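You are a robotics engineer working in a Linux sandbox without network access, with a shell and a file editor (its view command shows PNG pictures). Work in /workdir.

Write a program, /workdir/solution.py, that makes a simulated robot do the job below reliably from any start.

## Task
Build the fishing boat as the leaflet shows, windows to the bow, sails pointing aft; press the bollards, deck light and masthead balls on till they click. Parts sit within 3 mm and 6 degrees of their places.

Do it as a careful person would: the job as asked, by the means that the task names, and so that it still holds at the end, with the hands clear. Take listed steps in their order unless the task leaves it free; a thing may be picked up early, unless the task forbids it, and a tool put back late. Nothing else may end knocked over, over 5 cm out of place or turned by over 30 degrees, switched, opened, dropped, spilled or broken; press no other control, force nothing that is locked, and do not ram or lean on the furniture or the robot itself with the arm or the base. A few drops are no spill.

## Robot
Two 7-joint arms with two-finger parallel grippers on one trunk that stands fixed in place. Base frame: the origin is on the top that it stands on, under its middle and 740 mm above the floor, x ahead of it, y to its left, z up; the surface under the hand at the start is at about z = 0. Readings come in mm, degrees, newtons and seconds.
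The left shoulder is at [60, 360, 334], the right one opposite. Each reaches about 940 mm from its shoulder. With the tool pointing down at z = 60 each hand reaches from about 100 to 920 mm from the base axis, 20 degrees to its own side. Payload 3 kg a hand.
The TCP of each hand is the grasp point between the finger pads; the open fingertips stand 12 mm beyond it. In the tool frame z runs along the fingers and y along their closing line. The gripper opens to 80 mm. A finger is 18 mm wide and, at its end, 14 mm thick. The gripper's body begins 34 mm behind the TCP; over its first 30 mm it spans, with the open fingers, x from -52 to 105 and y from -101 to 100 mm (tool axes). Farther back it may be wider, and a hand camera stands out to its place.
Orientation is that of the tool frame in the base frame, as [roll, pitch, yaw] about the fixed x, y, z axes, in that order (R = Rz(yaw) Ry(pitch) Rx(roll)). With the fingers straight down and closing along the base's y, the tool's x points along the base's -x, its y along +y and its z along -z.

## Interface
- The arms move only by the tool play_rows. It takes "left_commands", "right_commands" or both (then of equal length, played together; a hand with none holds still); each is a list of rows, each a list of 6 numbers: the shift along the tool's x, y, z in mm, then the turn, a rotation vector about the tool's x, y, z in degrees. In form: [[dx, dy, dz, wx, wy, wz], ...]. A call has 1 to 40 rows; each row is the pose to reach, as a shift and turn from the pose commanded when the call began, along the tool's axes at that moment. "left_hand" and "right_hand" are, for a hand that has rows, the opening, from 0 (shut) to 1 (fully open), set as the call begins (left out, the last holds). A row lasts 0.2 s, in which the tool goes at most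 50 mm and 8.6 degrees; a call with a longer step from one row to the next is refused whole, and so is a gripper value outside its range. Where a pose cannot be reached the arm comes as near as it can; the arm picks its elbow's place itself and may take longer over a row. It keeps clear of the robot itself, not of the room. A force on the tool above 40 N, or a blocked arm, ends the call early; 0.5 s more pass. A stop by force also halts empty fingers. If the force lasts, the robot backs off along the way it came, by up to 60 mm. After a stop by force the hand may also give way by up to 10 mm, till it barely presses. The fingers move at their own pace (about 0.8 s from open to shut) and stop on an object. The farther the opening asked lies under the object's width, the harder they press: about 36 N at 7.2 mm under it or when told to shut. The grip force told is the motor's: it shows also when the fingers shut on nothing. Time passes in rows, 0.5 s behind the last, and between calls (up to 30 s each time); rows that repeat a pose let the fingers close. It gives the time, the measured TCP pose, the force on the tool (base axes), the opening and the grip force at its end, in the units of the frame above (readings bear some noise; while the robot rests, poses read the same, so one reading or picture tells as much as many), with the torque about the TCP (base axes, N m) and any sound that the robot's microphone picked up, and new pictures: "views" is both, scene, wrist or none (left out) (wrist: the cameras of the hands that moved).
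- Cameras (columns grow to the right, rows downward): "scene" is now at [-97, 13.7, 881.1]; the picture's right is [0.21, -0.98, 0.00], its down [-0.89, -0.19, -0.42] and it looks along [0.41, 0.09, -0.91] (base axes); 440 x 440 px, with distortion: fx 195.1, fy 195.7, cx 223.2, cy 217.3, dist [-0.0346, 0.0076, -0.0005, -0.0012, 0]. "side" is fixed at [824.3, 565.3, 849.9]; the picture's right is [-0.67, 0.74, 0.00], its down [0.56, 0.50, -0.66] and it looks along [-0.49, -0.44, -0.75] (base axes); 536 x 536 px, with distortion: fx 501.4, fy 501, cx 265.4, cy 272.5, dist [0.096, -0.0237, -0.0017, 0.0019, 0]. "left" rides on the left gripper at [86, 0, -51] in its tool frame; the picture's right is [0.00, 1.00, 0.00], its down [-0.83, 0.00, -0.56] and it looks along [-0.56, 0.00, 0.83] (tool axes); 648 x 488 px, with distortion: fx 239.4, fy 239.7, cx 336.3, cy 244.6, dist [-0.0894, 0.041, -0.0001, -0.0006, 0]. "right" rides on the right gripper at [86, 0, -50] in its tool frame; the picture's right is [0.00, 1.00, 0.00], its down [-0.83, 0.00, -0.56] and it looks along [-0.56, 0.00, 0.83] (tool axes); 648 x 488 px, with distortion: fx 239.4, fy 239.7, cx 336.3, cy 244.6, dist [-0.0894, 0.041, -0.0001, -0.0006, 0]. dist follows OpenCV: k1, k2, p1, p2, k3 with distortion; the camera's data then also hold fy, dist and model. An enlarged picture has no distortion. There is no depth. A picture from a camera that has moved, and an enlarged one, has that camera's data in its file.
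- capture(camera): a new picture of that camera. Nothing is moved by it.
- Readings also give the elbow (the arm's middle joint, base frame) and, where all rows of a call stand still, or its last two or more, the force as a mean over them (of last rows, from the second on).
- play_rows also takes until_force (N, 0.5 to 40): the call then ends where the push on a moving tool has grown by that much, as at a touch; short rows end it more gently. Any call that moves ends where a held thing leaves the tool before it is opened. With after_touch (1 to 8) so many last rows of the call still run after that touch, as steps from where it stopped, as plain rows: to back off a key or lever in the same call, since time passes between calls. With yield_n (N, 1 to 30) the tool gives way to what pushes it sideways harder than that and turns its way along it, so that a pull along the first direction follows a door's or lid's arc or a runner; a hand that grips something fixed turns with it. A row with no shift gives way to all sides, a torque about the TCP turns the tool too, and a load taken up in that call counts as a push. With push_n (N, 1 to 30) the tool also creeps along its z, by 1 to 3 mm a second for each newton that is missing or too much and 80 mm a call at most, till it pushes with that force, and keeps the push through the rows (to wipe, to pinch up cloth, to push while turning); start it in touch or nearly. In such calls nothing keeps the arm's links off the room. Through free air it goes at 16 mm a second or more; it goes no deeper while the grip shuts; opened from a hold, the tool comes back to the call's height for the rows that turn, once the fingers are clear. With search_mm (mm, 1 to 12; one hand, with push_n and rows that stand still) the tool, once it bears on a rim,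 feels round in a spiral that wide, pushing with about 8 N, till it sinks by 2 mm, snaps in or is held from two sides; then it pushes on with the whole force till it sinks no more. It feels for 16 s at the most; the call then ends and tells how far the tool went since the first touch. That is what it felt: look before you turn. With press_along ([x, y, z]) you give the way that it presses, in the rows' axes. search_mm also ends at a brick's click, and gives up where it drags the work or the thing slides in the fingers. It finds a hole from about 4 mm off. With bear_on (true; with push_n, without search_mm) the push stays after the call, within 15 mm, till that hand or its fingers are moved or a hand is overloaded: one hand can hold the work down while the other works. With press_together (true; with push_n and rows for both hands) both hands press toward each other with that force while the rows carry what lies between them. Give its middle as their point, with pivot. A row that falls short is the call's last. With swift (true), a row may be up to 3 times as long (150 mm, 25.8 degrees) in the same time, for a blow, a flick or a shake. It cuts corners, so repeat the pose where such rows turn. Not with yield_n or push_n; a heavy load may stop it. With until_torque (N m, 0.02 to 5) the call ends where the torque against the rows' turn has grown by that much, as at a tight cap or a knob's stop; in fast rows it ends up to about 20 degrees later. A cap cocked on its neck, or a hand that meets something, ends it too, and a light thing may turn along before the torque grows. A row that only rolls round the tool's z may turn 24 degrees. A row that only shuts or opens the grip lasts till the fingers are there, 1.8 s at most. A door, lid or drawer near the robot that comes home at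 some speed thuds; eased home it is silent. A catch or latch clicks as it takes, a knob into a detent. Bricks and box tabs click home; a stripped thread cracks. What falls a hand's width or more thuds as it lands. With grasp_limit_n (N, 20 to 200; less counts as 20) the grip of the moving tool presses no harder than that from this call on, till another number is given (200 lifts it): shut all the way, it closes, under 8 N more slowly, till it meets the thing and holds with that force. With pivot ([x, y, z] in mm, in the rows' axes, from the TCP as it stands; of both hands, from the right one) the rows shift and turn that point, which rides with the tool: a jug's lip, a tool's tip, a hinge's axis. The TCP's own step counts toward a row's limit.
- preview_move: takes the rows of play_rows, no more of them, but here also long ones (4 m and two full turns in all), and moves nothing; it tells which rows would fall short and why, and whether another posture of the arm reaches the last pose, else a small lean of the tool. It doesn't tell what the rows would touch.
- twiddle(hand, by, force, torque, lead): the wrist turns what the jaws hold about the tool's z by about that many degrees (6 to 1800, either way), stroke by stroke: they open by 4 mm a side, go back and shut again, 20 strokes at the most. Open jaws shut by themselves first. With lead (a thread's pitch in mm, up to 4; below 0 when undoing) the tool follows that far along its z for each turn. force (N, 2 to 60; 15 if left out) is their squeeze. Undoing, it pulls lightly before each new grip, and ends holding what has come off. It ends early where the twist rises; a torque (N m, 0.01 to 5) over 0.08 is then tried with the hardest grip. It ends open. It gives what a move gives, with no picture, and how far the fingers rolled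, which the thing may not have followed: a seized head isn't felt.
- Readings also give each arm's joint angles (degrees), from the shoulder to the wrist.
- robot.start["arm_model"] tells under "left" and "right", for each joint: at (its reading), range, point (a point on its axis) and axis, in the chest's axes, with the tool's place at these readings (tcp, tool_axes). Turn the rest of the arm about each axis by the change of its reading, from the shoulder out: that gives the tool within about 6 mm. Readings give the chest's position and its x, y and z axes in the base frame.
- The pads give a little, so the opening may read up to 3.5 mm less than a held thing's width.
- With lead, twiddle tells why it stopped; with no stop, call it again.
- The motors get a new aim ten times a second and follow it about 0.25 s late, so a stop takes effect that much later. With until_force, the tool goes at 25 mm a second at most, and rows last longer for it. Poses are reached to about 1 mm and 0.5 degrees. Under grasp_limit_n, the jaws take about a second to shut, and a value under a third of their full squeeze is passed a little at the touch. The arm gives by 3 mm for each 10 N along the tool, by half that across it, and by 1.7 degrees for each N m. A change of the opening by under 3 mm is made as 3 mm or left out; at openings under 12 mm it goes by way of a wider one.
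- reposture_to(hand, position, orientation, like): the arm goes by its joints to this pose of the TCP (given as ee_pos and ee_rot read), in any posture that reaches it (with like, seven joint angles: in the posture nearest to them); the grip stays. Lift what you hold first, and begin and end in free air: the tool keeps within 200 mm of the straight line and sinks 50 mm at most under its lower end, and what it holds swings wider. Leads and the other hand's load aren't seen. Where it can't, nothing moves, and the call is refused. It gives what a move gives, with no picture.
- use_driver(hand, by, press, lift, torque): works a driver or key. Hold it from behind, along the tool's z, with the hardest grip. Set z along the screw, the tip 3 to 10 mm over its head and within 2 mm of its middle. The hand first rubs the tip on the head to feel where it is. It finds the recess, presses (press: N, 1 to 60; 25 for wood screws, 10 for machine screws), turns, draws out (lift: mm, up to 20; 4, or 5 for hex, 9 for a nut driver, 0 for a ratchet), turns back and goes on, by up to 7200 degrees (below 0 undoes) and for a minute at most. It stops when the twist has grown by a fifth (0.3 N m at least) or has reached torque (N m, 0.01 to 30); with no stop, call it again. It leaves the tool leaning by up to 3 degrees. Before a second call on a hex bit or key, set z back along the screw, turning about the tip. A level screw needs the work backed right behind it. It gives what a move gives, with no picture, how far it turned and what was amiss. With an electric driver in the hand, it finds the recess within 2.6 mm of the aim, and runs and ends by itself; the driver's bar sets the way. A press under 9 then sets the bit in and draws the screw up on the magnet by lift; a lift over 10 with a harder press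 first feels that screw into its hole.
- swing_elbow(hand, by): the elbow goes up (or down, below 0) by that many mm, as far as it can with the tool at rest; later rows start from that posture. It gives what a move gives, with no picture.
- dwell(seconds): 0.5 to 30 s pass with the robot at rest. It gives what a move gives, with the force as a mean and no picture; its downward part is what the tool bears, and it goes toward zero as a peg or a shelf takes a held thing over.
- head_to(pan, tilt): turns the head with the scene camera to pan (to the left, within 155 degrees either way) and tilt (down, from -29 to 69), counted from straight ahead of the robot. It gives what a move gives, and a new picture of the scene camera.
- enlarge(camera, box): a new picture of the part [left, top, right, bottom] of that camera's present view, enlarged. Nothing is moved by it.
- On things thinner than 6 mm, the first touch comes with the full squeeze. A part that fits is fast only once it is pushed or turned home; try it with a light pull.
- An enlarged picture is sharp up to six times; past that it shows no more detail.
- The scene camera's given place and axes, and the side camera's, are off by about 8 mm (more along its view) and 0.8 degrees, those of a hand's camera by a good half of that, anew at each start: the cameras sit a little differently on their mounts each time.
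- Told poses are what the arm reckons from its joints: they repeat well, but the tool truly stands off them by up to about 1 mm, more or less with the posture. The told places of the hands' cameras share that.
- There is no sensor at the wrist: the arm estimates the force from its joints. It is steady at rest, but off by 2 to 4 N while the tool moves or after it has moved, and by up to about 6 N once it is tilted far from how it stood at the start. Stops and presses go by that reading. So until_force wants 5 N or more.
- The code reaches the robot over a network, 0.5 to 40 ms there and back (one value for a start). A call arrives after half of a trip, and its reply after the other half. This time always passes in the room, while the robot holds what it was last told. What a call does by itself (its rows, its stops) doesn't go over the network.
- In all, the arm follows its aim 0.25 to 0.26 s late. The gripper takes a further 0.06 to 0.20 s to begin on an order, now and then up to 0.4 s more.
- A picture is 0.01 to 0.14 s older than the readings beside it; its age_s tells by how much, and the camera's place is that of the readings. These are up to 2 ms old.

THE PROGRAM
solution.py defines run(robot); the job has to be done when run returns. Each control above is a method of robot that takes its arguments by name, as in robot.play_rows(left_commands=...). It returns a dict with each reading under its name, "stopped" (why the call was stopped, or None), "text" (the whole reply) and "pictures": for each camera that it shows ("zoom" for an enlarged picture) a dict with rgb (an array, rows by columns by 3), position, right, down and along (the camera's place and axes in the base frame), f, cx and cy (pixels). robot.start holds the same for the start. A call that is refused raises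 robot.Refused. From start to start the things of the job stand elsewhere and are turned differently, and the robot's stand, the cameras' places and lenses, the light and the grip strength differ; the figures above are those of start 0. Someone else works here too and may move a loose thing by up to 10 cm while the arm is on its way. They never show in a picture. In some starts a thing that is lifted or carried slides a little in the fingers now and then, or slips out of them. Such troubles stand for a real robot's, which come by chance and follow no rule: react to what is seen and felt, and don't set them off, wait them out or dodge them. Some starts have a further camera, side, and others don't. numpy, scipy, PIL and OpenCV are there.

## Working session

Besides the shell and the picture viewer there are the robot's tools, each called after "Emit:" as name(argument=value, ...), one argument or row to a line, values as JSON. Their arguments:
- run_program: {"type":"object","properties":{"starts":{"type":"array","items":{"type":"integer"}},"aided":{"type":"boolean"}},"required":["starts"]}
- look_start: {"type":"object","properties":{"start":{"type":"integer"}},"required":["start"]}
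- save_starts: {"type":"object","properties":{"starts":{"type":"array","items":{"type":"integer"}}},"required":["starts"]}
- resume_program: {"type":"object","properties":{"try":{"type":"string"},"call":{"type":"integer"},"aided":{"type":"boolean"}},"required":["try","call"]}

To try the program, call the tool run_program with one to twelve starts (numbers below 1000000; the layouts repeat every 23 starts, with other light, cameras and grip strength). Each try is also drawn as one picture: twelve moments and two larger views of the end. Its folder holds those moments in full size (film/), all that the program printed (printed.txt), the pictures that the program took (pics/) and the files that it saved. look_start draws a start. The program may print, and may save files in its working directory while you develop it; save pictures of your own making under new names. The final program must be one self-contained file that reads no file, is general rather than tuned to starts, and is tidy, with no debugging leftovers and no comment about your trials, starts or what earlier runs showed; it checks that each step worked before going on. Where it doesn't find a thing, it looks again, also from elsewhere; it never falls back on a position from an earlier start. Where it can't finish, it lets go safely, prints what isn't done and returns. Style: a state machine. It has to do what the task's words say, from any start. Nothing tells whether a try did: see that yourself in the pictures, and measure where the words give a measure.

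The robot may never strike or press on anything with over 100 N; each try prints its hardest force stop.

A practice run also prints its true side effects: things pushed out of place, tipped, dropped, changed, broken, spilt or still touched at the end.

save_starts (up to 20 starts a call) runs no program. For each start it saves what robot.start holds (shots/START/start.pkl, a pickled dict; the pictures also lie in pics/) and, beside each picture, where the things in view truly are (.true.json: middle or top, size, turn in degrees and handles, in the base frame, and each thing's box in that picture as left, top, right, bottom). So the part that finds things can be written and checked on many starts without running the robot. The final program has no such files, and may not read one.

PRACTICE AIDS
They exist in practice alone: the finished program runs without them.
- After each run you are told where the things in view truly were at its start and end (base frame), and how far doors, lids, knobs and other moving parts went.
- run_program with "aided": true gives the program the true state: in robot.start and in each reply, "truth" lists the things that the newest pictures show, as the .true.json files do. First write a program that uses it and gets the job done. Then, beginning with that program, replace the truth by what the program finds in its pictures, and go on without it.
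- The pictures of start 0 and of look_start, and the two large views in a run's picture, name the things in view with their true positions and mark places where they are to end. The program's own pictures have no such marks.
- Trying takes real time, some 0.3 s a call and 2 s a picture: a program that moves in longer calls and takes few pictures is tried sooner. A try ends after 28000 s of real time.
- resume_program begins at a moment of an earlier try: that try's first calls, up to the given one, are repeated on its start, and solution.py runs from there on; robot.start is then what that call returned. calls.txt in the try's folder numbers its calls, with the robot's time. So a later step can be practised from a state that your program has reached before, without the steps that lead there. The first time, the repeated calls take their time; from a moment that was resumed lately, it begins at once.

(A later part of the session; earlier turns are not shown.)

```bash
cd /workdir && cat > dev/ref.py <<'E'
import sys; A=sys.argv[1:]; sys.argv=['x']; exec(open('/workdir/dev/replay.py').read().split("if __name__")[0])
rows=[]
for d in sorted(glob.glob('/workdir/runs/*/calls.pkl')):
    n=d.split('/')[-2].replace('_start','_')
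    if int(n.split('_')[0])<int(A[0]): continue
    C=calls_of(n)
    if 'arm_model' not in C[0][3]: continue
    W=World(C[0][3]); last=C[0][3]
    for k,name,kw,r in C[1:]:
        if name=='reposture_to':
            arm=[a for a in W.arms if a.name==kw['hand']][0]; o=W.other(arm)
            q0=np.array(last[arm.name+'_joint angles']); q1=np.array(kw['like']); qo=np.array(last[o.name+'_joint angles'])
            line=np.linspace(q0,q1,15); sp=arm.spheres
            c=arm.centres(line,sp); tcp=arm.links(line)[1][:,6]
            dv=tcp-tcp[0]; u=unit(tcp[-1]-tcp[0]); dev=np.linalg.norm(dv-np.clip(dv@u,0,np.linalg.norm(dv[-1]))[:,None]*u,axis=1).max(); sink=min(tcp[0,2],tcp[-1,2])-tcp[:,2].min()
            def dist(th):
                pts=carry(inverse(th.pose),c.reshape(-1,3)); dd=th.shape._tree.query(pts)[0].reshape(c.shape[:2])-sp[:,4]; dd[:,sp[:,0]<1]=999; return dd
            pole=dist(W.fixtures[2]); head=dist(W.head); ob=dist(W.bases[o]); own=dist(W.bases[arm]); own[:,sp[:,0]<4]=999
            oth=separation(c,sp[:,4],o.centres(qo,o.spheres),o.spheres[:,4]).min(2)
            up=sp[:,0]<3; wr=(sp[:,0]>4)|((sp[:,0]==4)&(sp[:,3]>-100))
            slf=separation(c[:,wr],sp[wr,4],c[:,up],sp[up,4]).min(2)
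            f=lambda x:(x.min(),x[-1].min(),sp[np.unravel_index(x.argmin(),x.shape)[1],0] if x.shape[1]==len(sp) else 0)
            got=None if isinstance(r,str) else np.abs(np.array(r[arm.name+'_joint angles'])-q1).max()
            rows.append((n,k,arm.name[0],isinstance(r,str),f(pole),f(head),f(oth),f(own),f(slf),dev,sink,arm.slack(q1),got,q0,q1,tcp[-1]))
        if isinstance(r,dict) and 'left_joint angles' in r: last=r
def line(x): return '%s %d %s %s pole %.0f/%.0f(%d) head %.0f/%.0f(%d) oth %.0f/%.0f(%d) own %.0f/%.0f self %.0f/%.0f dev %.0f sink %.0f slack %.0f got %s'%(x[0],x[1],x[2],'REF' if x[3] else 'ok ',*x[4],*x[5],*x[6],*x[7][:2],*x[8][:2],x[9],x[10],x[11],x[12] if x[12] is None else round(x[12]))+f' {np.round(x[13]).astype(int).tolist()} {np.round(x[14]).astype(int).tolist()} {np.round(x[15]).astype(int).tolist()}'.replace(', ',',')
_print(len(rows))
for x in rows:
    if x[3]: _print(line(x))
ok=[x for x in rows if not x[3]]
for name,key in (('pole',lambda x:x[4][0]),('head',lambda x:x[5][0]),('oth',lambda x:x[6][0]),('own',lambda x:x[7][0]),('self',lambda x:x[8][0]),('dev',lambda x:-x[9]),('got',lambda x:-x[12])):
    _print(name)
    for x in sorted(ok,key=key)[:int(A[1])]: _print(line(x))
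E
python3 dev/ref.py 9 3
```

```text
739
013_0 279 l REF pole 15/15(4) head 87/87(2) oth 27/27(5) own 259/375 self 186/210 dev 22 sink 0 slack 44 got None [52,-6,4,156,1,29,-35] [86,21,-3,130,2,29,44] [131,-172,99]
013_0 280 l REF pole 20/20(4) head 93/93(2) oth 27/27(5) own 259/375 self 186/209 dev 22 sink 0 slack 44 got None [52,-6,4,156,1,29,-35] [80,21,2,130,-2,29,-133] [131,-172,99]
013_0 281 l REF pole 32/32(4) head 116/116(2) oth 27/27(5) own 259/368 self 186/204 dev 22 sink 0 slack 44 got None [52,-6,4,156,1,29,-35] [62,22,19,130,-14,30,55] [131,-172,99]
013_0 282 l REF pole 35/35(4) head 126/126(2) oth 27/27(5) own 259/364 self 186/203 dev 21 sink 0 slack 45 got None [52,-6,4,156,1,29,-35] [56,23,25,129,-19,31,-122] [131,-172,99]
013_0 284 l REF pole 50/50(4) head 165/188(2) oth 27/27(5) own 313/350 self 198/198 dev 34 sink 1 slack 46 got None [52,-11,4,151,1,34,-35] [32,32,48,128,-40,37,-107] [131,-172,99]
013_0 303 r REF pole 170/170(2) head 166/169(3) oth 128/132(6) own 459/459 self 198/198 dev 23 sink 0 slack 34 got None [113,3,-54,102,-140,-28,48] [96,6,-35,109,-96,1,26] [306,280,466]
013_0 304 r REF pole 168/168(2) head 165/165(3) oth 126/133(6) own 459/459 self 198/198 dev 23 sink 0 slack 34 got None [113,3,-54,102,-140,-28,48] [104,6,-43,109,-94,1,24] [306,281,471]
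013_0 305 r REF pole 169/169(2) head 167/169(3) oth 127/128(6) own 458/458 self 199/199 dev 23 sink 0 slack 34 got None [113,3,-54,102,-140,-28,48] [89,6,-27,109,-98,1,27] [307,281,455]
013_0 306 r REF pole 163/163(2) head 160/160(3) oth 124/132(6) own 459/459 self 198/198 dev 24 sink 0 slack 34 got None [113,3,-54,102,-140,-28,48] [110,7,-50,109,-92,1,23] [306,283,471]
013_0 307 r REF pole 164/164(2) head 164/164(2) oth 122/122(6) own 454/454 self 199/199 dev 23 sink 0 slack 35 got None [113,3,-54,102,-140,-28,48] [81,8,-20,109,-100,2,29] [309,284,432]
013_9 221 r REF pole 215/215(2) head 218/218(2) oth 415/415(5) own 111/226 self 89/144 dev 18 sink 2 slack 31 got None [46,19,-48,154,-132,-19,0] [55,18,-33,143,-88,2,-8] [469,-142,89]
013_9 273 r REF pole 44/198(6) head 125/238(2) oth 287/398(5) own 36/145 self 50/59 dev 45 sink 1 slack 5 got None [81,15,-8,160,-151,-21,-178] [47,-14,-18,169,-159,22,-204] [341,-186,140]
013_9 274 r REF pole 44/198(6) head 125/238(2) oth 287/398(5) own 36/145 self 50/59 dev 45 sink 1 slack 5 got None [81,15,-8,160,-151,-21,-178] [47,-14,-18,169,-159,22,-204] [341,-186,140]
013_9 275 r REF pole 44/198(6) head 125/238(2) oth 287/398(5) own 36/145 self 50/59 dev 45 sink 1 slack 5 got None [81,15,-8,160,-151,-21,-178] [47,-14,-18,169,-159,22,-204] [341,-186,140]
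013_9 276 r REF pole 44/198(6) head 125/238(2) oth 287/398(5) own 36/145 self 50/59 dev 45 sink 1 slack 5 got None [81,15,-8,160,-151,-21,-178] [47,-14,-18,169,-159,22,-204] [341,-186,140]
013_9 278 r REF pole 25/65(6) head 147/209(3) oth 230/230(6) own 48/183 self 45/74 dev 37 sink 1 slack 13 got None [87,5,-10,160,-160,-29,-164] [67,-6,-17,161,-116,-6,-122] [185,-48,143]
013_9 279 r REF pole 34/74(6) head 147/203(3) oth 239/239(6) own 49/185 self 45/90 dev 36 sink 2 slack 15 got None [87,5,-10,160,-160,-29,-164] [65,-3,-17,159,-121,-7,-124] [204,-51,139]
013_9 280 r REF pole 67/82(6) head 147/153(3) oth 263/286(5) own 31/31 self 30/30 dev 0 sink 0 slack 7 got None [87,5,-10,160,-160,-29,-164] [85,7,-10,163,-157,-25,-170] [40,-203,97]
013_9 281 r REF pole 67/82(6) head 147/153(3) oth 263/286(5) own 31/31 self 30/30 dev 0 sink 0 slack 7 got None [87,5,-10,160,-160,-29,-164] [85,7,-10,163,-157,-25,-170] [40,-203,97]
pole
013_0 243 l ok  pole 14/132(6) head 102/147(2) oth 74/112(6) own 275/459 self 210/210 dev 23 sink 0 slack 26 got 5 [79,18,2,142,20,32,-149] [62,7,3,122,2,54,-183] [287,-138,248]
013_0 181 r ok  pole 16/16(4) head 101/101(2) oth 37/40(5) own 316/316 self 200/200 dev 11 sink 0 slack 14 got 0 [66,20,0,111,0,49,36] [87,21,-9,134,-28,25,105] [175,147,83]
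013_9 135 r ok  pole 17/17(4) head 213/248(4) oth 43/64(6) own 283/283 self 144/148 dev 4 sink 0 slack 37 got 1 [-2,36,84,139,-51,49,-92] [17,42,66,137,-63,43,-79] [74,114,85]
head
013_0 69 l ok  pole 35/206(4) head 55/191(4) oth 48/332(6) own 368/382 self 216/216 dev 32 sink 0 slack 45 got 10 [70,-6,9,136,25,49,83] [37,-2,1,129,15,61,49] [419,28,268]
013_0 67 l ok  pole 38/38(4) head 57/57(4) oth 49/49(6) own 337/369 self 217/221 dev 26 sink 0 slack 36 got 5 [38,-12,5,142,18,49,84] [75,-6,4,136,24,49,83] [113,-129,269]
013_0 311 r ok  pole 59/59(3) head 66/66(3) oth 82/82(4) own 390/390 self 202/218 dev 15 sink 0 slack 36 got 4 [121,19,-59,118,-24,39,-15] [128,27,-65,123,19,61,-40] [286,100,190]
oth
010_5 155 r ok  pole 44/44(2) head 149/149(2) oth 22/22(6) own 474/474 self 210/210 dev 68 sink 0 slack 42 got 1 [27,24,10,84,0,78,-54] [72,56,13,48,1,74,-81] [184,425,235]
010_5 159 r ok  pole 46/199(2) head 144/200(2) oth 22/169(6) own 475/570 self 206/206 dev 63 sink 0 slack 48 got 0 [71,56,14,49,0,74,-81] [33,19,22,54,-8,78,-51] [519,165,668]
011_19 56 r ok  pole 137/207(2) head 178/271(2) oth 25/450(6) own 459/459 self 199/210 dev 114 sink 12 slack 61 got 1 [49,54,44,67,-34,61,-10] [13,12,-2,113,1,58,11] [634,-240,261]
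own
013_0 300 r ok  pole 51/80(3) head 92/98(3) oth 282/286(5) own 35/86 self 51/61 dev 4 sink 0 slack 4 got 1 [141,29,-69,159,-140,-19,71] [147,29,-87,154,-151,-29,71] [193,-159,124]
013_9 277 r ok  pole 63/68(6) head 125/147(2) oth 264/264(5) own 36/49 self 45/45 dev 1 sink 0 slack 4 got 1 [81,15,-8,160,-151,-21,-178] [88,5,-11,160,-160,-29,-164] [42,-188,114]
013_0 291 r ok  pole 24/51(6) head 80/80(3) oth 217/253(5) own 54/54 self 53/53 dev 60 sink 15 slack 7 got 4 [111,6,-53,145,-112,13,51] [155,27,-78,158,-149,-26,85] [122,-165,96]
self
010_5 99 r ok  pole 91/91(2) head 98/98(2) oth 366/366(2) own 199/199 self 30/30 dev 50 sink 0 slack 5 got 1 [-30,-18,-1,145,-4,70,-9] [-54,-60,-29,169,-21,87,19] [81,-553,269]
010_5 101 r ok  pole 89/158(2) head 96/158(2) oth 364/431(2) own 199/227 self 30/121 dev 17 sink 0 slack 13 got 1 [-55,-60,-29,169,-20,87,18] [-45,-38,-1,161,-3,75,-5] [233,-552,269]
010_5 120 r ok  pole 68/207(3) head 85/207(2) oth 346/463(3) own 199/300 self 41/155 dev 28 sink 0 slack 26 got 0 [-75,-58,-25,169,-16,85,19] [-33,-34,-18,148,-10,82,14] [235,-610,327]
dev
010_0 59 l ok  pole 80/206(4) head 102/271(4) oth 89/448(6) own 383/439 self 202/202 dev 136 sink 0 slack 50 got 1 [45,3,28,131,15,47,-97] [5,6,-9,124,-21,42,-109] [638,427,269]
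011_19 56 r ok  pole 137/207(2) head 178/271(2) oth 25/450(6) own 459/459 self 199/210 dev 114 sink 12 slack 61 got 1 [49,54,44,67,-34,61,-10] [13,12,-2,113,1,58,11] [634,-240,261]
010_5 105 r ok  pole 160/214(2) head 160/279(2) oth 433/448(2) own 228/445 self 121/202 dev 97 sink 0 slack 52 got 5 [-44,-38,-2,161,-3,75,-5] [0,8,7,122,-22,40,-117] [657,-308,269]
got
013_9 10 r ok  pole 100/100(4) head 134/134(4) oth 132/153(6) own 356/367 self 207/207 dev 3 sink 1 slack 40 got 19 [62,4,-2,129,18,57,48] [43,1,24,134,-6,53,-29] [256,79,225]
010_6 10 r ok  pole 113/113(4) head 147/147(4) oth 139/166(6) own 361/372 self 206/206 dev 1 sink 1 slack 41 got 19 [27,2,36,132,5,52,39] [46,2,19,133,-9,50,-49] [284,80,225]
010_11 10 r ok  pole 104/104(4) head 146/147(4) oth 147/185(6) own 330/342 self 206/206 dev 1 sink 0 slack 35 got 14 [54,-4,9,140,10,48,55] [69,-4,-4,139,-9,49,-49] [270,51,225]
```

```bash
cd /workdir && cat > dev/p3.py <<'E'
import sys; A=sys.argv[1:]; sys.argv=['x']; exec(open('/workdir/dev/p2.py').read().split("VERB=0")[0].replace("A=sys.argv[1:]; ",""))
def setup(n,name):
    d=json.loads(open(rundir(n)+'/snaps.jsonl').readline())
    b=Builder(Fake(n)); restore(b.world,d); W=b.world
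    for h in b.hands.values(): W.postures[h.arm]=np.array(d['hands'][h.name]['q']); W.openings[h.arm]=80
    b.scout.bare[:]=True
    while name not in b.step.name: W.parts[b.step].put(W.hull.pose@frame(b.step.seat),W.hull); b.todo.pop(0)
    return b
def why(b):
    W=b.world; P=b.planner; part=W.parts[b.step]
    _print(b.step.name,pp(part.pose),'hull',pp(W.hull.pose),'table',W.table.ravel(),'near',[(s.name[:9],round(gap(p.pose,part.pose))) for s,p in W.parts.items() if p is not part and gap(p.pose,part.pose)<110])
    for arm in W.arms:
        by={}
        for cost,grip,width,tools in P.grips(part.kind,part.pose):
            key=int(round(slant(tools[0])))*int(np.sign(tools[0][2,0]+1e-6)); e=by.setdefault(key,np.zeros(6,int))
            e[0]+=len(tools); tools=tools[W.hand_room(arm,tools,width+PICK_PLAY,[part])>=0]; e[1]+=len(tools)
            if not len(tools): continue
            lines=[-APPROACH*tools[:,:3,2],np.tile(35*UP,(len(tools),1))]
            tools=tools[np.isfinite(P.hand_costs(arm,tools,lines,width+PICK_PLAY,[part]))]; e[2]+=len(tools)
            if not len(tools): continue
            i,q=arm.postures(tools); q=q[arm.slack(q)>5]; e[3]+=len(q)
            if not len(q): continue
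            q=q[::1+len(q)//300]; sp=arm.spheres[arm.spheres[:,4]>15]
            e[4]+=max((W.arm_room(arm,q,sp,[part],idle)>=0).sum() for idle in P.rests(W.other(arm))[::3])
            e[5]+=any(P.reach(arm,tools,np.zeros(len(tools)),[-APPROACH*tools[:,:3,2],35*UP],width+PICK_PLAY,[part],idle) is not None for idle in P.rests(W.other(arm))[::3])
        _print('  ',arm.name,' '.join(f'{k}:{",".join(map(str,v))}' for k,v in sorted(by.items()) if v[1]))
if __name__=='__main__':
    for a in A:
        n,name=a.split(':'); why(setup(n,name))
E
time python3 dev/p3.py 10_2:collar 10_3:deckhouse "10_3:deck light" "10_7:starboard" 10_7:wheelhouse "10_7:deck light" 11_19:deckhouse "11_13:aft masthead" 11_16:collar 10_8:collar 10_10:roof "10_10:green"
```

```text
mast collar (216.63 333.64 -0.00 | yaw -0.0 lean 0.0) hull (281.72 98.78 0.00 | yaw -87.1 lean 0.0) table [ -95.  -605.6  755.   594.4] near [('starboard', 100)]
   right 0:24,2,2,36,0,0 15:24,4,4,91,0,0 28:24,1,1,0,0,0 40:24,1,1,0,0,0
   left 0:24,2,2,31,16,0 15:24,4,4,35,16,0 28:24,1,1,34,1,0 40:24,1,1,0,0,0
deckhouse (215.48 -316.95 0.00 | yaw 108.9 lean 0.0) hull (287.56 54.82 0.00 | yaw -89.8 lean 0.0) table [ -77.4 -594.5  772.6  605.5] near []
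   right 40:20,2,2,21,21,0 50:20,4,4,47,23,0
   left 40:20,2,2,0,0,0 50:20,4,4,0,0,0
deck light (80.93 53.35 8.00 | yaw -98.1 lean 90.0) hull (287.56 54.82 0.00 | yaw -89.8 lean 0.0) table [ -77.4 -594.5  772.6  605.5] near []
   right 
   left 
starboard bollard (152.13 -10.08 -0.00 | yaw 0.0 lean 0.0) hull (285.01 39.88 -0.00 | yaw -89.9 lean 0.0) table [-117.2 -604.9  758.8  595.1] near [('wheelhous', 56)]
   right 15:48,6,0,0,0,0
   left 15:48,4,0,0,0,0
wheelhouse (96.52 -18.50 0.00 | yaw 166.8 lean 0.0) hull (285.01 39.88 -0.00 | yaw -89.9 lean 0.0) table [-117.2 -604.9  758.8  595.1] near []
   right -28:24,2,0,0,0,0 50:24,1,0,0,0,0
   left -28:24,2,0,0,0,0 50:24,1,0,0,0,0
deck light (410.48 -23.69 8.00 | yaw -126.7 lean 90.0) hull (285.01 39.88 -0.00 | yaw -89.9 lean 0.0) table [-117.2 -604.9  758.8  595.1] near []
   right 
   left 
deckhouse (143.52 9.10 -0.00 | yaw 59.4 lean 0.0) hull (285.11 -10.54 0.00 | yaw -89.8 lean 0.0) table [ -86.8 -597.   758.2  601. ] near [('fore mast', 100)]
   right 
   left 
aft masthead ball (196.31 71.89 0.00 | yaw 0.0 lean 0.0) hull (284.78 -9.82 0.00 | yaw -89.8 lean 0.0) table [-121.3 -598.3  757.7  600.7] near [('deckhouse', 109)]
   right 40:24,1,0,0,0,0
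   left 
mast collar (144.78 10.27 0.00 | yaw 0.0 lean 0.0) hull (288.15 -6.68 -0.00 | yaw -90.1 lean 0.0) table [-101.3 -598.   756.7  597. ] near []
   right 0:24,1,0,0,0,0
   left 0:24,1,0,0,0,0
mast collar (77.15 488.23 0.00 | yaw -0.0 lean 0.0) hull (274.03 71.47 0.00 | yaw -87.2 lean 0.0) table [-108. -612.  742.  588.] near []
   right 0:24,1,1,0,0,0
   left 0:24,1,1,0,0,0
cabin roof (91.09 -231.99 -0.00 | yaw 13.8 lean 0.0) hull (287.17 -110.95 -0.00 | yaw -89.8 lean 0.0) table [-108.2 -595.1  757.8  604.9] near []
   right 0:12,2,2,3,3,0
   left 0:12,2,2,73,42,0
green side lamp (338.91 114.30 -0.00 | yaw -0.0 lean 0.0) hull (287.17 -110.95 -0.00 | yaw -89.8 lean 0.0) table [-108.2 -595.1  757.8  604.9] near [('port boll', 91), ('fore mast', 92), ('orange sa', 65)]
   right 
   left 
real	0m9.899s
user	0m9.879s
sys	0m0.126s
```

```bash
cd /workdir && cat > dev/x6.py <<'E'
import pickle
def run(robot):
    W=World(robot.start); hands={a.name:Hand(robot,W,a) for a in W.arms}; W.unknown=0
    for h in hands.values(): h.travel(np.array([0,-45,0,105,0,120,-45.]))
    out=[]
    def probe(name,a,b,yaw,tilt=0,via=(330,0,260)):
        h=hands[name]; P0=tool_pose(via,yaw,tilt)
        i,q=h.arm.postures(P0[None]); q=q[(awkwardness(h.arm,q)+np.abs(q[:,6]+45)/200).argmin()]
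        h.travel(q)
        pts=np.r_[[np.add(a,[0,0,120])],np.linspace(a,b,30)]
        poses=[tool_pose(p,yaw,tilt) for p in pts]
        rows=[[*(inverse(h.pose)@P)[:3,3],*spin_of(inverse(h.pose)@P)] for P in poses]
        r=robot.preview_move(**{name+'_commands':[[float(v) for v in row] for row in rows]})
        print(name,a,b,yaw,tilt,'|',r['text'][:420].replace('\n',' '))
        out.append((name,poses,q,r['text'],dict(W.postures).copy() and {k.name:v for k,v in W.postures.items()}))
    probe('right',(190,0,20),(74,0,20),180)
    probe('right',(260,0,20),(115,0,20),0)
    probe('right',(260,0,20),(115,0,20),90)
    probe('right',(330,-300,20),(156,-300,20),180,via=(400,-300,260))
    hands['right'].travel(np.array([0,-45,0,105,0,120,-45.]))
    probe('left',(150,-80,99),(150,-254,99),180)
    probe('left',(330,-300,20),(156,-300,20),180)
    pickle.dump(out,open('probe.pkl','wb'))
E
python3 build.py dev/x6.py
```

```text
(no output)
```

Emit:
run_program(
  starts=[0],
  aided=true,
)

```text
start 0: the program ran to its end; ended at 30 s after 19 calls; force stops 0; side effects: none; picture: runs/016_start0/film.png
truly, at the start (base frame, mm): boat hull middle [285.0, 40.0, 68.0], turned -90.0 degrees; deckhouse middle [132.0, -169.0, 13.0], turned -37.0 degrees; wheelhouse middle [432.0, -172.0, 16.0], turned -67.0 degrees; cabin roof middle [278.0, -305.0, 8.0], turned -59.0 degrees; red side lamp middle [362.0, 593.0, 9.0], turned -5.0 degrees; green side lamp middle [371.0, 528.0, 9.0], turned -174.0 degrees; smokestack middle [400.0, -322.0, 23.0], turned 97.0 degrees; teal fish load middle [105.0, -67.0, 12.0], turned -122.0 degrees; orange fish load middle [537.0, -183.0, 12.0], turned 130.0 degrees; winch drum middle [486.0, 61.0,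 11.0], turned 165.0 degrees; mast middle [474.0, 205.0, 82.0], turned -88.0 degrees; orange sail middle [403.0, 239.0, 54.0], turned -88.0 degrees; mast middle [469.0, 355.0, 82.0], turned -88.0 degrees; white sail middle [399.0, 342.0, 48.0], turned -88.0 degrees; mast collar middle [390.0, 416.0, 8.0], turned -80.0 degrees; deck light middle [410.0, -94.0, 8.0], turned 17.0 degrees
truly, at the end (base frame, mm): boat hull middle [285.0, 40.0, 68.0], turned -90.0 degrees; deckhouse middle [132.0, -169.0, 13.0], turned -37.0 degrees; wheelhouse middle [432.0, -172.0, 16.0], turned -67.0 degrees; cabin roof middle [278.0, -305.0, 8.0], turned -59.0 degrees; red side lamp middle [362.0, 593.0, 9.0], turned -5.0 degrees; green side lamp middle [371.0, 528.0, 9.0], turned -174.0 degrees; smokestack middle [400.0, -322.0, 23.0], turned 97.0 degrees; teal fish load middle [105.0, -67.0, 12.0], turned -122.0 degrees; orange fish load middle [537.0, -183.0, 12.0], turned 130.0 degrees; winch drum middle [486.0, 61.0, 11.0], turned 165.0 degrees; mast middle [474.0, 205.0, 82.0], turned -88.0 degrees; orange sail middle [403.0, 239.0, 54.0], turned -88.0 degrees; mast middle [469.0, 355.0, 82.0], turned -88.0 degrees; white sail middle [399.0, 342.0, 48.0], turned -88.0 degrees; mast collar middle [390.0, 416.0, 8.0], turned -80.0 degrees; deck light middle [410.0, -94.0, 8.0], turned 17.0 degrees
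right (190, 0, 20) (74, 0, 20) 180 0 | right hand would fall short: row 29, 30, 31 (row 29: the arm would meet the robot's body; short by 4.0 mm and 0.0 degrees; no clear posture reaches the last pose from here; it does with the tool turned by [0.0, 15.0, 0.0] degrees about the base axes)
right (260, 0, 20) (115, 0, 20) 0 0 | right hand would fall short: row 26, 27, 28, 29, 30, 31 (row 26: the arm would meet the robot's body; short by 3.0 mm and 0.0 degrees; no clear posture reaches the last pose from here; it does with the tool turned by [0.0, 15.0, 0.0] degrees about the base axes)
right (260, 0, 20) (115, 0, 20) 90 0 | right hand would fall short: row 28, 29, 30, 31 (row 28: the arm would meet the robot's body; short by 5.0 mm and 0.0 degrees; no clear posture reaches the last pose from here; it does with the tool turned by [-21.0, 21.0, 0.0] degrees about the base axes)
right (330, -300, 20) (156, -300, 20) 180 0 | right hand would fall short: row 2, 3, 4, 5, 6, 7, 8, 9, 10, 11, 12, 13, 14, 15, 16, 17, 18, 19, 20, 21, 22, 23, 24, 25, 26, 27, 28, 29, 30, 31 (row 2: joint 3, 7 at its end (1 is at the shoulder); short by 24.0 mm and 0.0 degrees; no clear posture reaches the last pose from here)
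left (150, -80, 99) (150, -254, 99) 180 0 | left hand would fall short: row 20, 21, 22, 23, 24, 25, 26, 27, 28, 29, 30, 31 (row 20: the arm would meet the robot's body; short by 4.0 mm and 0.0 degrees; no clear posture reaches the last pose from here)
left (330, -300, 20) (156, -300, 20) 180 0 | left hand would fall short: row 23, 24, 25, 26, 27, 28, 29, 30, 31 (row 23: the arm would meet the robot's body; short by 4.0 mm and 0.0 degrees; no clear posture reaches the last pose from here)
```

```bash
cd /workdir && cat > dev/near.py <<'E'
import json,glob,numpy as np
for s in range(23):
    T={}
    for f in sorted(glob.glob(f'/workdir/shots/{s}/pics/*.true.json')):
        for t in json.load(open(f))['things']: T[(t['name'],tuple(t['centre']))]=t
    T=list(T.values()); h=[t for t in T if t['name']=='boat hull'][0]
    out=[]
    for t in T:
        c=np.array(t['centre'][:2])
        db=min(np.linalg.norm(c-[60,y]) for y in(360,-360)); dp=np.linalg.norm(c)
        a=np.radians(h['yaw']); l=(c-h['centre'][:2])@[[np.cos(a),-np.sin(a)],[np.sin(a),np.cos(a)]]
        tag=[f'base{db:.0f}']*int(db<200)+[f'pole{dp:.0f}']*int(dp<150)+[f'hull{abs(l[1])-57:.0f}']*int(t is not h and abs(l[0])<190 and abs(l[1])<57+60)
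        if tag: out.append(f"{t['name'].split()[-1]}({c[0]:.0f},{c[1]:.0f}) {' '.join(tag)}")
    print(s,'hull',h['centre'][:2],h['yaw'],'|','; '.join(out))
E
python3 dev/near.py
cat > dev/pr.py <<'E'
import sys; A=sys.argv[1:]; sys.argv=['x']; exec(open('/workdir/dev/replay.py').read().split("if __name__")[0])
import re
W=World(pickle.load(open('/workdir/shots/0/start.pkl','rb')))
for name,poses,q,text,post in pickle.load(open(glob.glob(f'/workdir/runs/{A[0]}_*/probe.pkl')[0],'rb')):
    arm=[a for a in W.arms if a.name==name][0]; o=W.other(arm); m=re.search(r'row (\d+): (.*?);',text)
    if not m: _print('all fine'); continue
    k=int(m.group(1)); P=arm.tool(q)
    for s in np.linspace(0,1,10)[1:]: q=arm.follow(q,frame(P[:3,3]*(1-s)+s*poses[0][:3,3],rotation=P[:3,:3])[None])[0]
    for s in np.linspace(0,1,6)[1:]: q=arm.follow(q,frame(poses[0][:3,3]*(1-s)+s*poses[1][:3,3],rotation=P[:3,:3])[None])[0]
    for P in poses[1:k-1]: q=arm.follow(q,P[None])[0]
    if not np.isfinite(q).all(): _print('nan'); continue
    sp=arm.spheres; c=arm.centres(q,sp)
    def dist(th):
        dd=cKDTree(th.shape.surface(4)).query(carry(inverse(th.pose),c[0]))[0]-sp[:,4]; dd[sp[:,0]<3]=999; return round(dd.min()),sp[dd.argmin(),:5].round().astype(int).tolist()
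    oth=separation(c,sp[:,4],o.centres(post[o.name],o.spheres),o.spheres[:,4])[0]; i,j=np.unravel_index(oth.argmin(),oth.shape)
    _print(name,m.group(2),P[:3,3],np.round(q),'pole',dist(W.fixtures[2]),'obase',dist(W.bases[o]),'own',dist(W.bases[arm]),'oth',round(oth.min()),sp[i,:5],o.spheres[j,:5])
E
python3 dev/pr.py 016
```

```text
0 hull [285.0, 40.0] -90.0 | load(105,-67) pole125
1 hull [330.0, 69.0] 89.0 | wheelhouse(243,-348) base183; smokestack(441,-44) hull56
2 hull [282.0, 99.0] -88.0 | deckhouse(138,-198) base180; load(393,-54) hull49; collar(215,336) base157
3 hull [288.0, 55.0] -90.0 | deckhouse(217,-316) base163; roof(95,-175) base188; lamp(176,403) base124; light(81,43) pole92
4 hull [223.0, 17.0] -103.0 | wheelhouse(18,-147) pole148; lamp(169,243) base160; load(250,-388) base192; collar(236,397) base180; light(166,-383) base108
5 hull [304.0, 110.0] -93.0 | deckhouse(130,-29) pole133; lamp(198,187) hull53
6 hull [287.0, 90.0] -90.0 | roof(46,-187) base174; lamp(190,363) base130
7 hull [285.0, 40.0] -90.0 | deckhouse(150,-214) base172; wheelhouse(97,-18) pole99; lamp(172,104) hull56; lamp(156,272) base130; sail(257,386) base199
8 hull [274.0, 70.0] -87.0 | wheelhouse(72,-192) base168; load(165,25) hull54; bollard(377,86) hull47
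9 hull [272.0, 96.0] -88.0 | wheelhouse(41,-188) base173; drum(144,-209) base173; collar(171,358) base111
10 hull [285.0, -111.0] -90.0 | roof(90,-233) base130
11 hull [258.0, 48.0] -89.0 | drum(155,-72) hull48
12 hull [295.0, 3.0] -88.0 | deckhouse(48,-111) pole121; lamp(95,75) pole121; load(173,-277) base140; light(216,-397) base160
13 hull [285.0, -10.0] -90.0 | roof(399,-114) hull57; lamp(114,-28) pole117; lamp(221,343) base162; load(235,-312) base181; drum(58,-113) pole127
14 hull [278.0, 78.0] 91.0 | wheelhouse(143,-235) base150; lamp(385,103) hull50; smokestack(385,-42) hull48; collar(117,225) base147
15 hull [268.0, 93.0] -96.0 | deckhouse(209,-266) base176; lamp(378,45) hull57; smokestack(72,-52) pole89; light(63,-109) pole126
16 hull [285.0, -10.0] -90.0 | collar(145,10) pole145; light(185,-471) base167
17 hull [234.0, 77.0] -87.0 | lamp(348,67) hull56; lamp(139,-4) pole139 hull42; drum(110,-92) pole143; sail(214,366) base154
18 hull [195.0, 75.0] 62.0 | load(97,-201) base163
19 hull [285.0, -11.0] -90.0 | deckhouse(143,10) pole143; wheelhouse(218,-324) base162; bollard(387,-80) hull45
20 hull [256.0, -40.0] -95.0 | deckhouse(136,-500) base159; smokestack(239,-286) base194
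21 hull [285.0, -10.0] -90.0 | roof(188,-298) base142; smokestack(377,-106) hull35; collar(206,262) base176; light(195,-186) hull33
22 hull [170.0, -77.0] -74.0 | deckhouse(252,-377) base193
right the arm would meet the robot's body [86.  0. 20.] [ 87.  18.  -0. 160.   3.   2. -97.] pole (-14, [6, -40, 0, -60, 18]) obase (167, [6, -10, -93, -42, 8]) own (167, [6, -10, 93, -42, 8]) oth 186 [  5. -88.   0. -42.  47.] [  1.   0. -78.   0.  58.]
right the arm would meet the robot's body [145.   0.  20.] [ 80.  19.  -1. 158.   9.   3.  70.] pole (-12, [6, 87, -4, -55, 21]) obase (179, [6, 10, 93, -42, 8]) own (179, [6, 10, -93, -42, 8]) oth 197 [  5. -88.   0. -42.  47.] [  1.   0. -78.   0.  58.]
right the arm would meet the robot's body [135.   0.  20.] [ 77.  19.   1. 159.  -4.   3.  -9.] pole (-21, [6, 0, 61, -76, 23]) obase (221, [6, -42, 10, -50, 12]) own (173, [6, 87, 4, -55, 21]) oth 194 [  5. -88.   0. -42.  47.] [  1.   0. -78.   0.  58.]
right joint 3, 7 at its end (1 is at the shoulder) [ 400. -300.  260.] [  12.   15.    0.  173.    1.   -8. -168.] pole (232, [4, 0, 82, 0, 50]) obase (512, [4, 0, 82, 0, 50]) own (107, [5, 0, 0, 0, 50]) oth 447 [  4.   0.  94. -45.  34.] [  1.   0. -78.   0.  58.]
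left the arm would meet the robot's body [ 150. -182.   99.] [ 76.  22.   4. 127.  -3.  30. -97.] pole (39, [4, 0, -76, -150, 34]) obase (50, [6, -10, 93, -42, 8]) own (371, [6, -10, -93, -42, 8]) oth 31 [  5. -88.  -0. -42.  47.] [ 1.  0. 78.  0. 58.]
left the arm would meet the robot's body [ 210. -300.   20.] [  79.   48.   -2.   94.    3.   37. -104.] pole (107, [3, -61, 12, 72, 58]) obase (37, [6, -42, 10, -50, 12]) own (359, [3, 0, 20, 0, 56]) oth 13 [  4.   0. -94. -45.  34.] [ 1.  0. 78.  0. 58.]
```

```bash
cd /workdir && cat > dev/pole.py <<'E'
import sys; A=sys.argv[1:]; sys.argv=['x']; exec(open('/workdir/dev/replay.py').read().split("if __name__")[0])
def views_of(runs,point,maxd=450):
    out=[]
    for n in runs:
        for k,name,kw,r in calls_of(n)[1:]:
            if name=='capture':
                p=list(r['pictures'].values())[0]; d=np.array(point)-p['position']
                if np.linalg.norm(d)<maxd and unit(d)@p['along']>0.72: out.append((n,k,r,p['position']))
    return out
if __name__=='__main__':
    pt=np.array(eval(A[0]),float); V=views_of(['13_0','13_1','13_9','10_3','10_7','11_19','10_4','10_10'],pt,float(A[1]))
    pos=np.array([v[3] for v in V]); pick=[int(np.argmin(pos[:,2]))]
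    for _ in range(5): pick.append(int(np.argmax(np.min([np.linalg.norm(unit(pos-pt)-unit(pos[j]-pt),axis=1) for j in pick],0))))
    W=World(calls_of('13_0')[0][3]); ims=[]
    th={'pole':W.fixtures[2],'r':W.bases[W.arms[0]],'l':W.bases[W.arms[1]]}[A[2]]
    for j in pick:
        n,k,r,_=V[j]; v=View(list(with_pics(n,k,r)['pictures'].values())[0]); c=v.project(pt); s=3
        im=cv2.resize((255*(v.rgb[:,:,::-1]/255)**0.6).astype(np.uint8),None,fx=s,fy=s,interpolation=cv2.INTER_CUBIC)
        for rings in th.shape.solids:
            for ring in list(rings)+([rings[:,i] for i in range(4)] if rings.shape[1]==4 else []):
                cv2.polylines(im,[((v.project(carry(th.pose,ring))+.5)*s).astype(np.int32)],True,(0,255,255),1,cv2.LINE_AA)
        x,y=np.clip((c*s).astype(int)-260,0,np.array(im.shape[1::-1])-520); ims.append(im[y:y+520,x:x+520]); _print(n,k,v.eye)
    mont(ims,'/workdir/v/a.png',3)
E
python3 dev/pole.py "(10,0,70)" 420 pole
```

```text
13_0 235 [ 207.8 -136.2  117.3]
13_1 75 [ 19.8  60.6 344.5]
13_9 136 [148.  157.9 135.5]
13_0 100 [215.1 -38.7 316.9]
13_1 341 [424.1  23.7 125.3]
13_0 68 [  48.9 -153.4  345.4]
```

View /workdir/v/a.png

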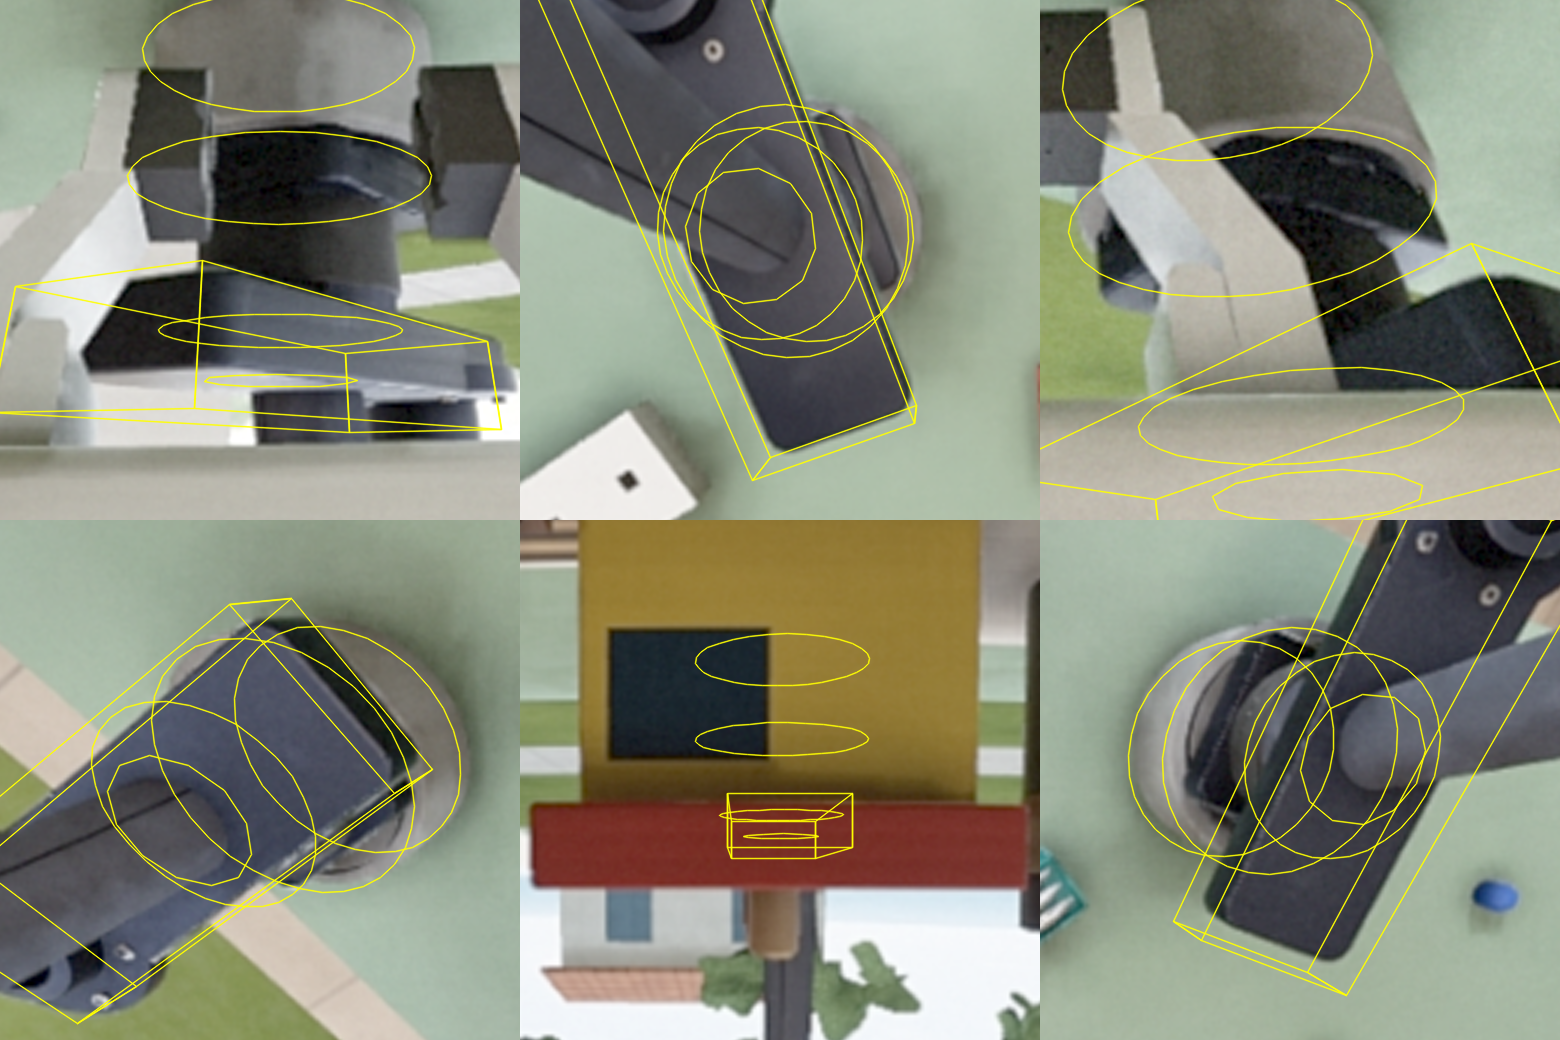

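```bash
cd /workdir && cat > dev/x6.py <<'E'
import pickle,time
def run(robot):
    W=World(robot.start); hands={a.name:Hand(robot,W,a) for a in W.arms}; W.unknown=0
    park=np.array([0,-45,0,105,0,120,-45.])
    for h in hands.values(): h.travel(park)
    out=[]; t0=time.time()
    for name,idle,via in (('right',park,(430,-330,200)),('left',np.array([-80,-45,0,105,0,120,-45.]),(430,-200,200))):
        h=hands[name]; o=hands[W.other(h.arm).name]; o.travel(park); o.travel(idle)
        i,q=h.arm.postures(tool_pose(via,135)[None]); h.travel(q[(awkwardness(h.arm,q)+np.abs(q[:,6]+45)/200).argmin()])
        for p in ((166,-383,18),(190,-363,18),(90,-233,18)):
            for yaw in range(0,360,30):
                for tilt,roll in ((-20,0),(0,0),(20,0),(40,0),(0,18),(0,-18),(30,15),(30,-15)):
                    if time.time()-t0>1500: break
                    P=tool_pose(p,yaw,tilt)@nudge([0,0,0,roll,0,0]); d=inverse(h.pose)@P
                    r=robot.preview_move(**{name+'_commands':[[float(v) for v in (*d[:3,3],*spin_of(d))]]})
                    out.append((name,p,yaw,tilt,roll,r['text']))
        pickle.dump(out,open('probe.pkl','wb'))
    print(len(out),time.time()-t0)
E
python3 build.py dev/x6.py
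```

```text
(no output)
```

Emit:
run_program(
  starts=[11],
  aided=true,
)

```text
start 11: the program ran to its end; ended at 42 s after 588 calls; force stops 0; side effects: none; picture: runs/017_start11/film.png
truly, at the start (base frame, mm): boat hull middle [258.0, 48.0, 68.0], turned -89.0 degrees; deckhouse middle [443.0, -336.0, 13.0], turned -78.0 degrees; wheelhouse middle [249.0, -294.0, 16.0], turned -93.0 degrees; cabin roof middle [521.0, -177.0, 8.0], turned 100.0 degrees; red side lamp middle [390.0, 169.0, 9.0], turned -25.0 degrees; green side lamp middle [391.0, 92.0, 9.0], turned 151.0 degrees; smokestack middle [412.0, -151.0, 23.0], turned -150.0 degrees; teal fish load middle [390.0, -63.0, 12.0], turned 108.0 degrees; orange fish load middle [355.0, -172.0, 12.0], turned 10.0 degrees; winch drum middle [155.0, -72.0, 11.0], turned 137.0 degrees; mast middle [338.0, 399.0, 82.0], turned -87.0 degrees; orange sail middle [266.0, 431.0, 54.0], turned -87.0 degrees; mast middle [330.0, 549.0, 82.0], turned -87.0 degrees; white sail middle [260.0, 535.0, 48.0], turned -87.0 degrees; mast collar middle [498.0, 440.0, 8.0], turned 72.0 degrees; deck light middle [298.0, -392.0, 8.0], turned -27.0 degrees
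truly, at the end (base frame, mm): boat hull middle [258.0, 48.0, 68.0], turned -89.0 degrees; deckhouse middle [443.0, -336.0, 13.0], turned -78.0 degrees; wheelhouse middle [249.0, -294.0, 16.0], turned -93.0 degrees; cabin roof middle [521.0, -177.0, 8.0], turned 100.0 degrees; red side lamp middle [390.0, 169.0, 9.0], turned -25.0 degrees; green side lamp middle [391.0, 92.0, 9.0], turned 151.0 degrees; smokestack middle [412.0, -151.0, 23.0], turned -150.0 degrees; teal fish load middle [390.0, -63.0, 12.0], turned 108.0 degrees; orange fish load middle [355.0, -172.0, 12.0], turned 10.0 degrees; winch drum middle [155.0, -72.0, 11.0], turned 137.0 degrees; mast middle [338.0, 399.0, 82.0], turned -87.0 degrees; orange sail middle [266.0, 431.0, 54.0], turned -87.0 degrees; mast middle [330.0, 549.0, 82.0], turned -87.0 degrees; white sail middle [260.0, 535.0, 48.0], turned -87.0 degrees; mast collar middle [498.0, 440.0, 8.0], turned 72.0 degrees; deck light middle [298.0, -392.0, 8.0], turned -27.0 degrees
576 222.87430238723755
```

```bash
cd /workdir && cat > dev/pr2.py <<'E'
import sys; A=sys.argv[1:]; sys.argv=['x']; exec(open('/workdir/dev/replay.py').read().split("if __name__")[0])
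import re,collections
D=pickle.load(open(glob.glob(f'/workdir/runs/{A[0]}_*/probe.pkl')[0],'rb'))
for t,c in collections.Counter(re.sub(r'[-\d.]+(, )?','',d[-1])[:230] for d in D).most_common(12): _print(c,t)
W=World(pickle.load(open('/workdir/shots/0/start.pkl','rb'))); W.unknown=0; W.table=np.array([[-100,-900],[1200,900.]])
W.postures={W.arms[0]:np.array([-80,-45,0,105,0,120,-45.]),W.arms[1]:np.array([0,-45,0,105,0,120,-45.])}
T=collections.defaultdict(str)
for name,p,yaw,tilt,roll,text in D:
    arm=[a for a in W.arms if a.name==name][0]
    P=tool_pose(p,yaw,tilt)@nudge([0,0,0,roll,0,0])
    hr=W.hand_room(arm,P[None],30)[0]
    i,q=arm.postures(P[None]); q=q[arm.slack(q)>2]
    ar=W.arm_room(arm,q,arm.spheres[arm.spheres[:,4]>15]).max() if len(q) else None
    ok='.' if 'no clear posture' in text else 'Y'
    T[name,p,tilt,roll]+=f' {ok}{"   " if ar is None or min(ar,hr)<-15 else "%3d"%min(ar,hr)}'
for k,v in T.items():
    if 'Y' in v or re.search(r' \d',v): _print(k[0][0],k[1][:2],'%3d %3d'%k[2:],v)
E
python3 dev/pr2.py 017
```

```text
145 right hand would fall short: row  (row : the arm would meet the robot's body; short by  mm and  degrees; no clear posture reaches the last pose from here)
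132 left hand would fall short: row  (row : the arm would meet the other arm; short by  mm and  degrees; no clear posture reaches the last pose from here)
93 right hand would fall short: row  (row : joint  at its end ( is at the shoulder); short by  mm and  degrees; no clear posture reaches the last pose from here)
93 left hand would fall short: row  (row : the arm would meet the robot's body; short by  mm and  degrees; no clear posture reaches the last pose from here)
35 right hand would fall short: row  (row : the arm would meet the robot's body; short by  mm and  degrees; no clear posture reaches the last pose from here; it does with the tool turned by [] degrees about the base axes)
34 left hand would fall short: row  (row : joint  at its end ( is at the shoulder); short by  mm and  degrees; no clear posture reaches the last pose from here)
19 left hand would fall short: row  (row : the arm would meet the robot's body; short by  mm and  degrees; no clear posture reaches the last pose from here; it does with the tool turned by [] degrees about the base axes)
15 right hand would fall short: row  (row : joint  at its end ( is at the shoulder); short by  mm and  degrees; no clear posture reaches the last pose from here; it does with the tool turned by [] degrees about the base axes)
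6 left hand would fall short: row  (row : joint  at its end ( is at the shoulder); short by  mm and  degrees; no clear posture reaches the last pose from here; it does with the tool turned by [] degrees about the base axes)
4 left hand would fall short: row  (row : the arm would meet the other arm; short by  mm and  degrees; no clear posture reaches the last pose from here; it does with the tool turned by [] degrees about the base axes)
r (166, -383) -20   0  .    .    .    .    . -2 .  2 .  2 .  3 .    .    .    .   
r (166, -383)  40   0  . -9 . -2 .    .    .    .    .    .    .    .    .  0 . -9
r (190, -363) -20   0  .    .    .    .    . -5 .  3 .  3 .  3 . -8 .    .    .   
r (190, -363)   0   0  .-11 .    .    .    .    .  5 .  1 .  5 .    .    .    .   
r (190, -363)  40   0  .  3 .  3 .  3 .    .    .    .    .    .    .    .  3 .  3
r (90, -233) -20   0  .    .    .    .    .    .    .    .  3 .  3 .  3 .  0 .   
r (90, -233)  20   0  .    . -2 .    .    .  0 .    .    .    .    .    .    .   
r (90, -233)  40   0  .-14 .  3 .  3 .  3 .  3 .    .    .    .    .    .    .   
l (166, -383) -20   0  .    .    .    .    .    .    .    .  3 .    .    .    .   
l (190, -363) -20   0  .    .    .    .    .    .    .  2 .  3 . -8 .    .    .   
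l (190, -363)  40   0  .  2 .  3 .  3 .    .    .    .    .    .    .    .    .   
l (90, -233) -20   0  .    .    .    .    .    .    .    .  3 .  3 .  3 .  0 .   
l (90, -233)  20   0  .    . -2 .    .    .  0 .    .    .    .    .    .    .   
l (90, -233)  40   0  .-14 .  3 .  3 .  3 .  3 .    .    .    .    .    .    .   
```

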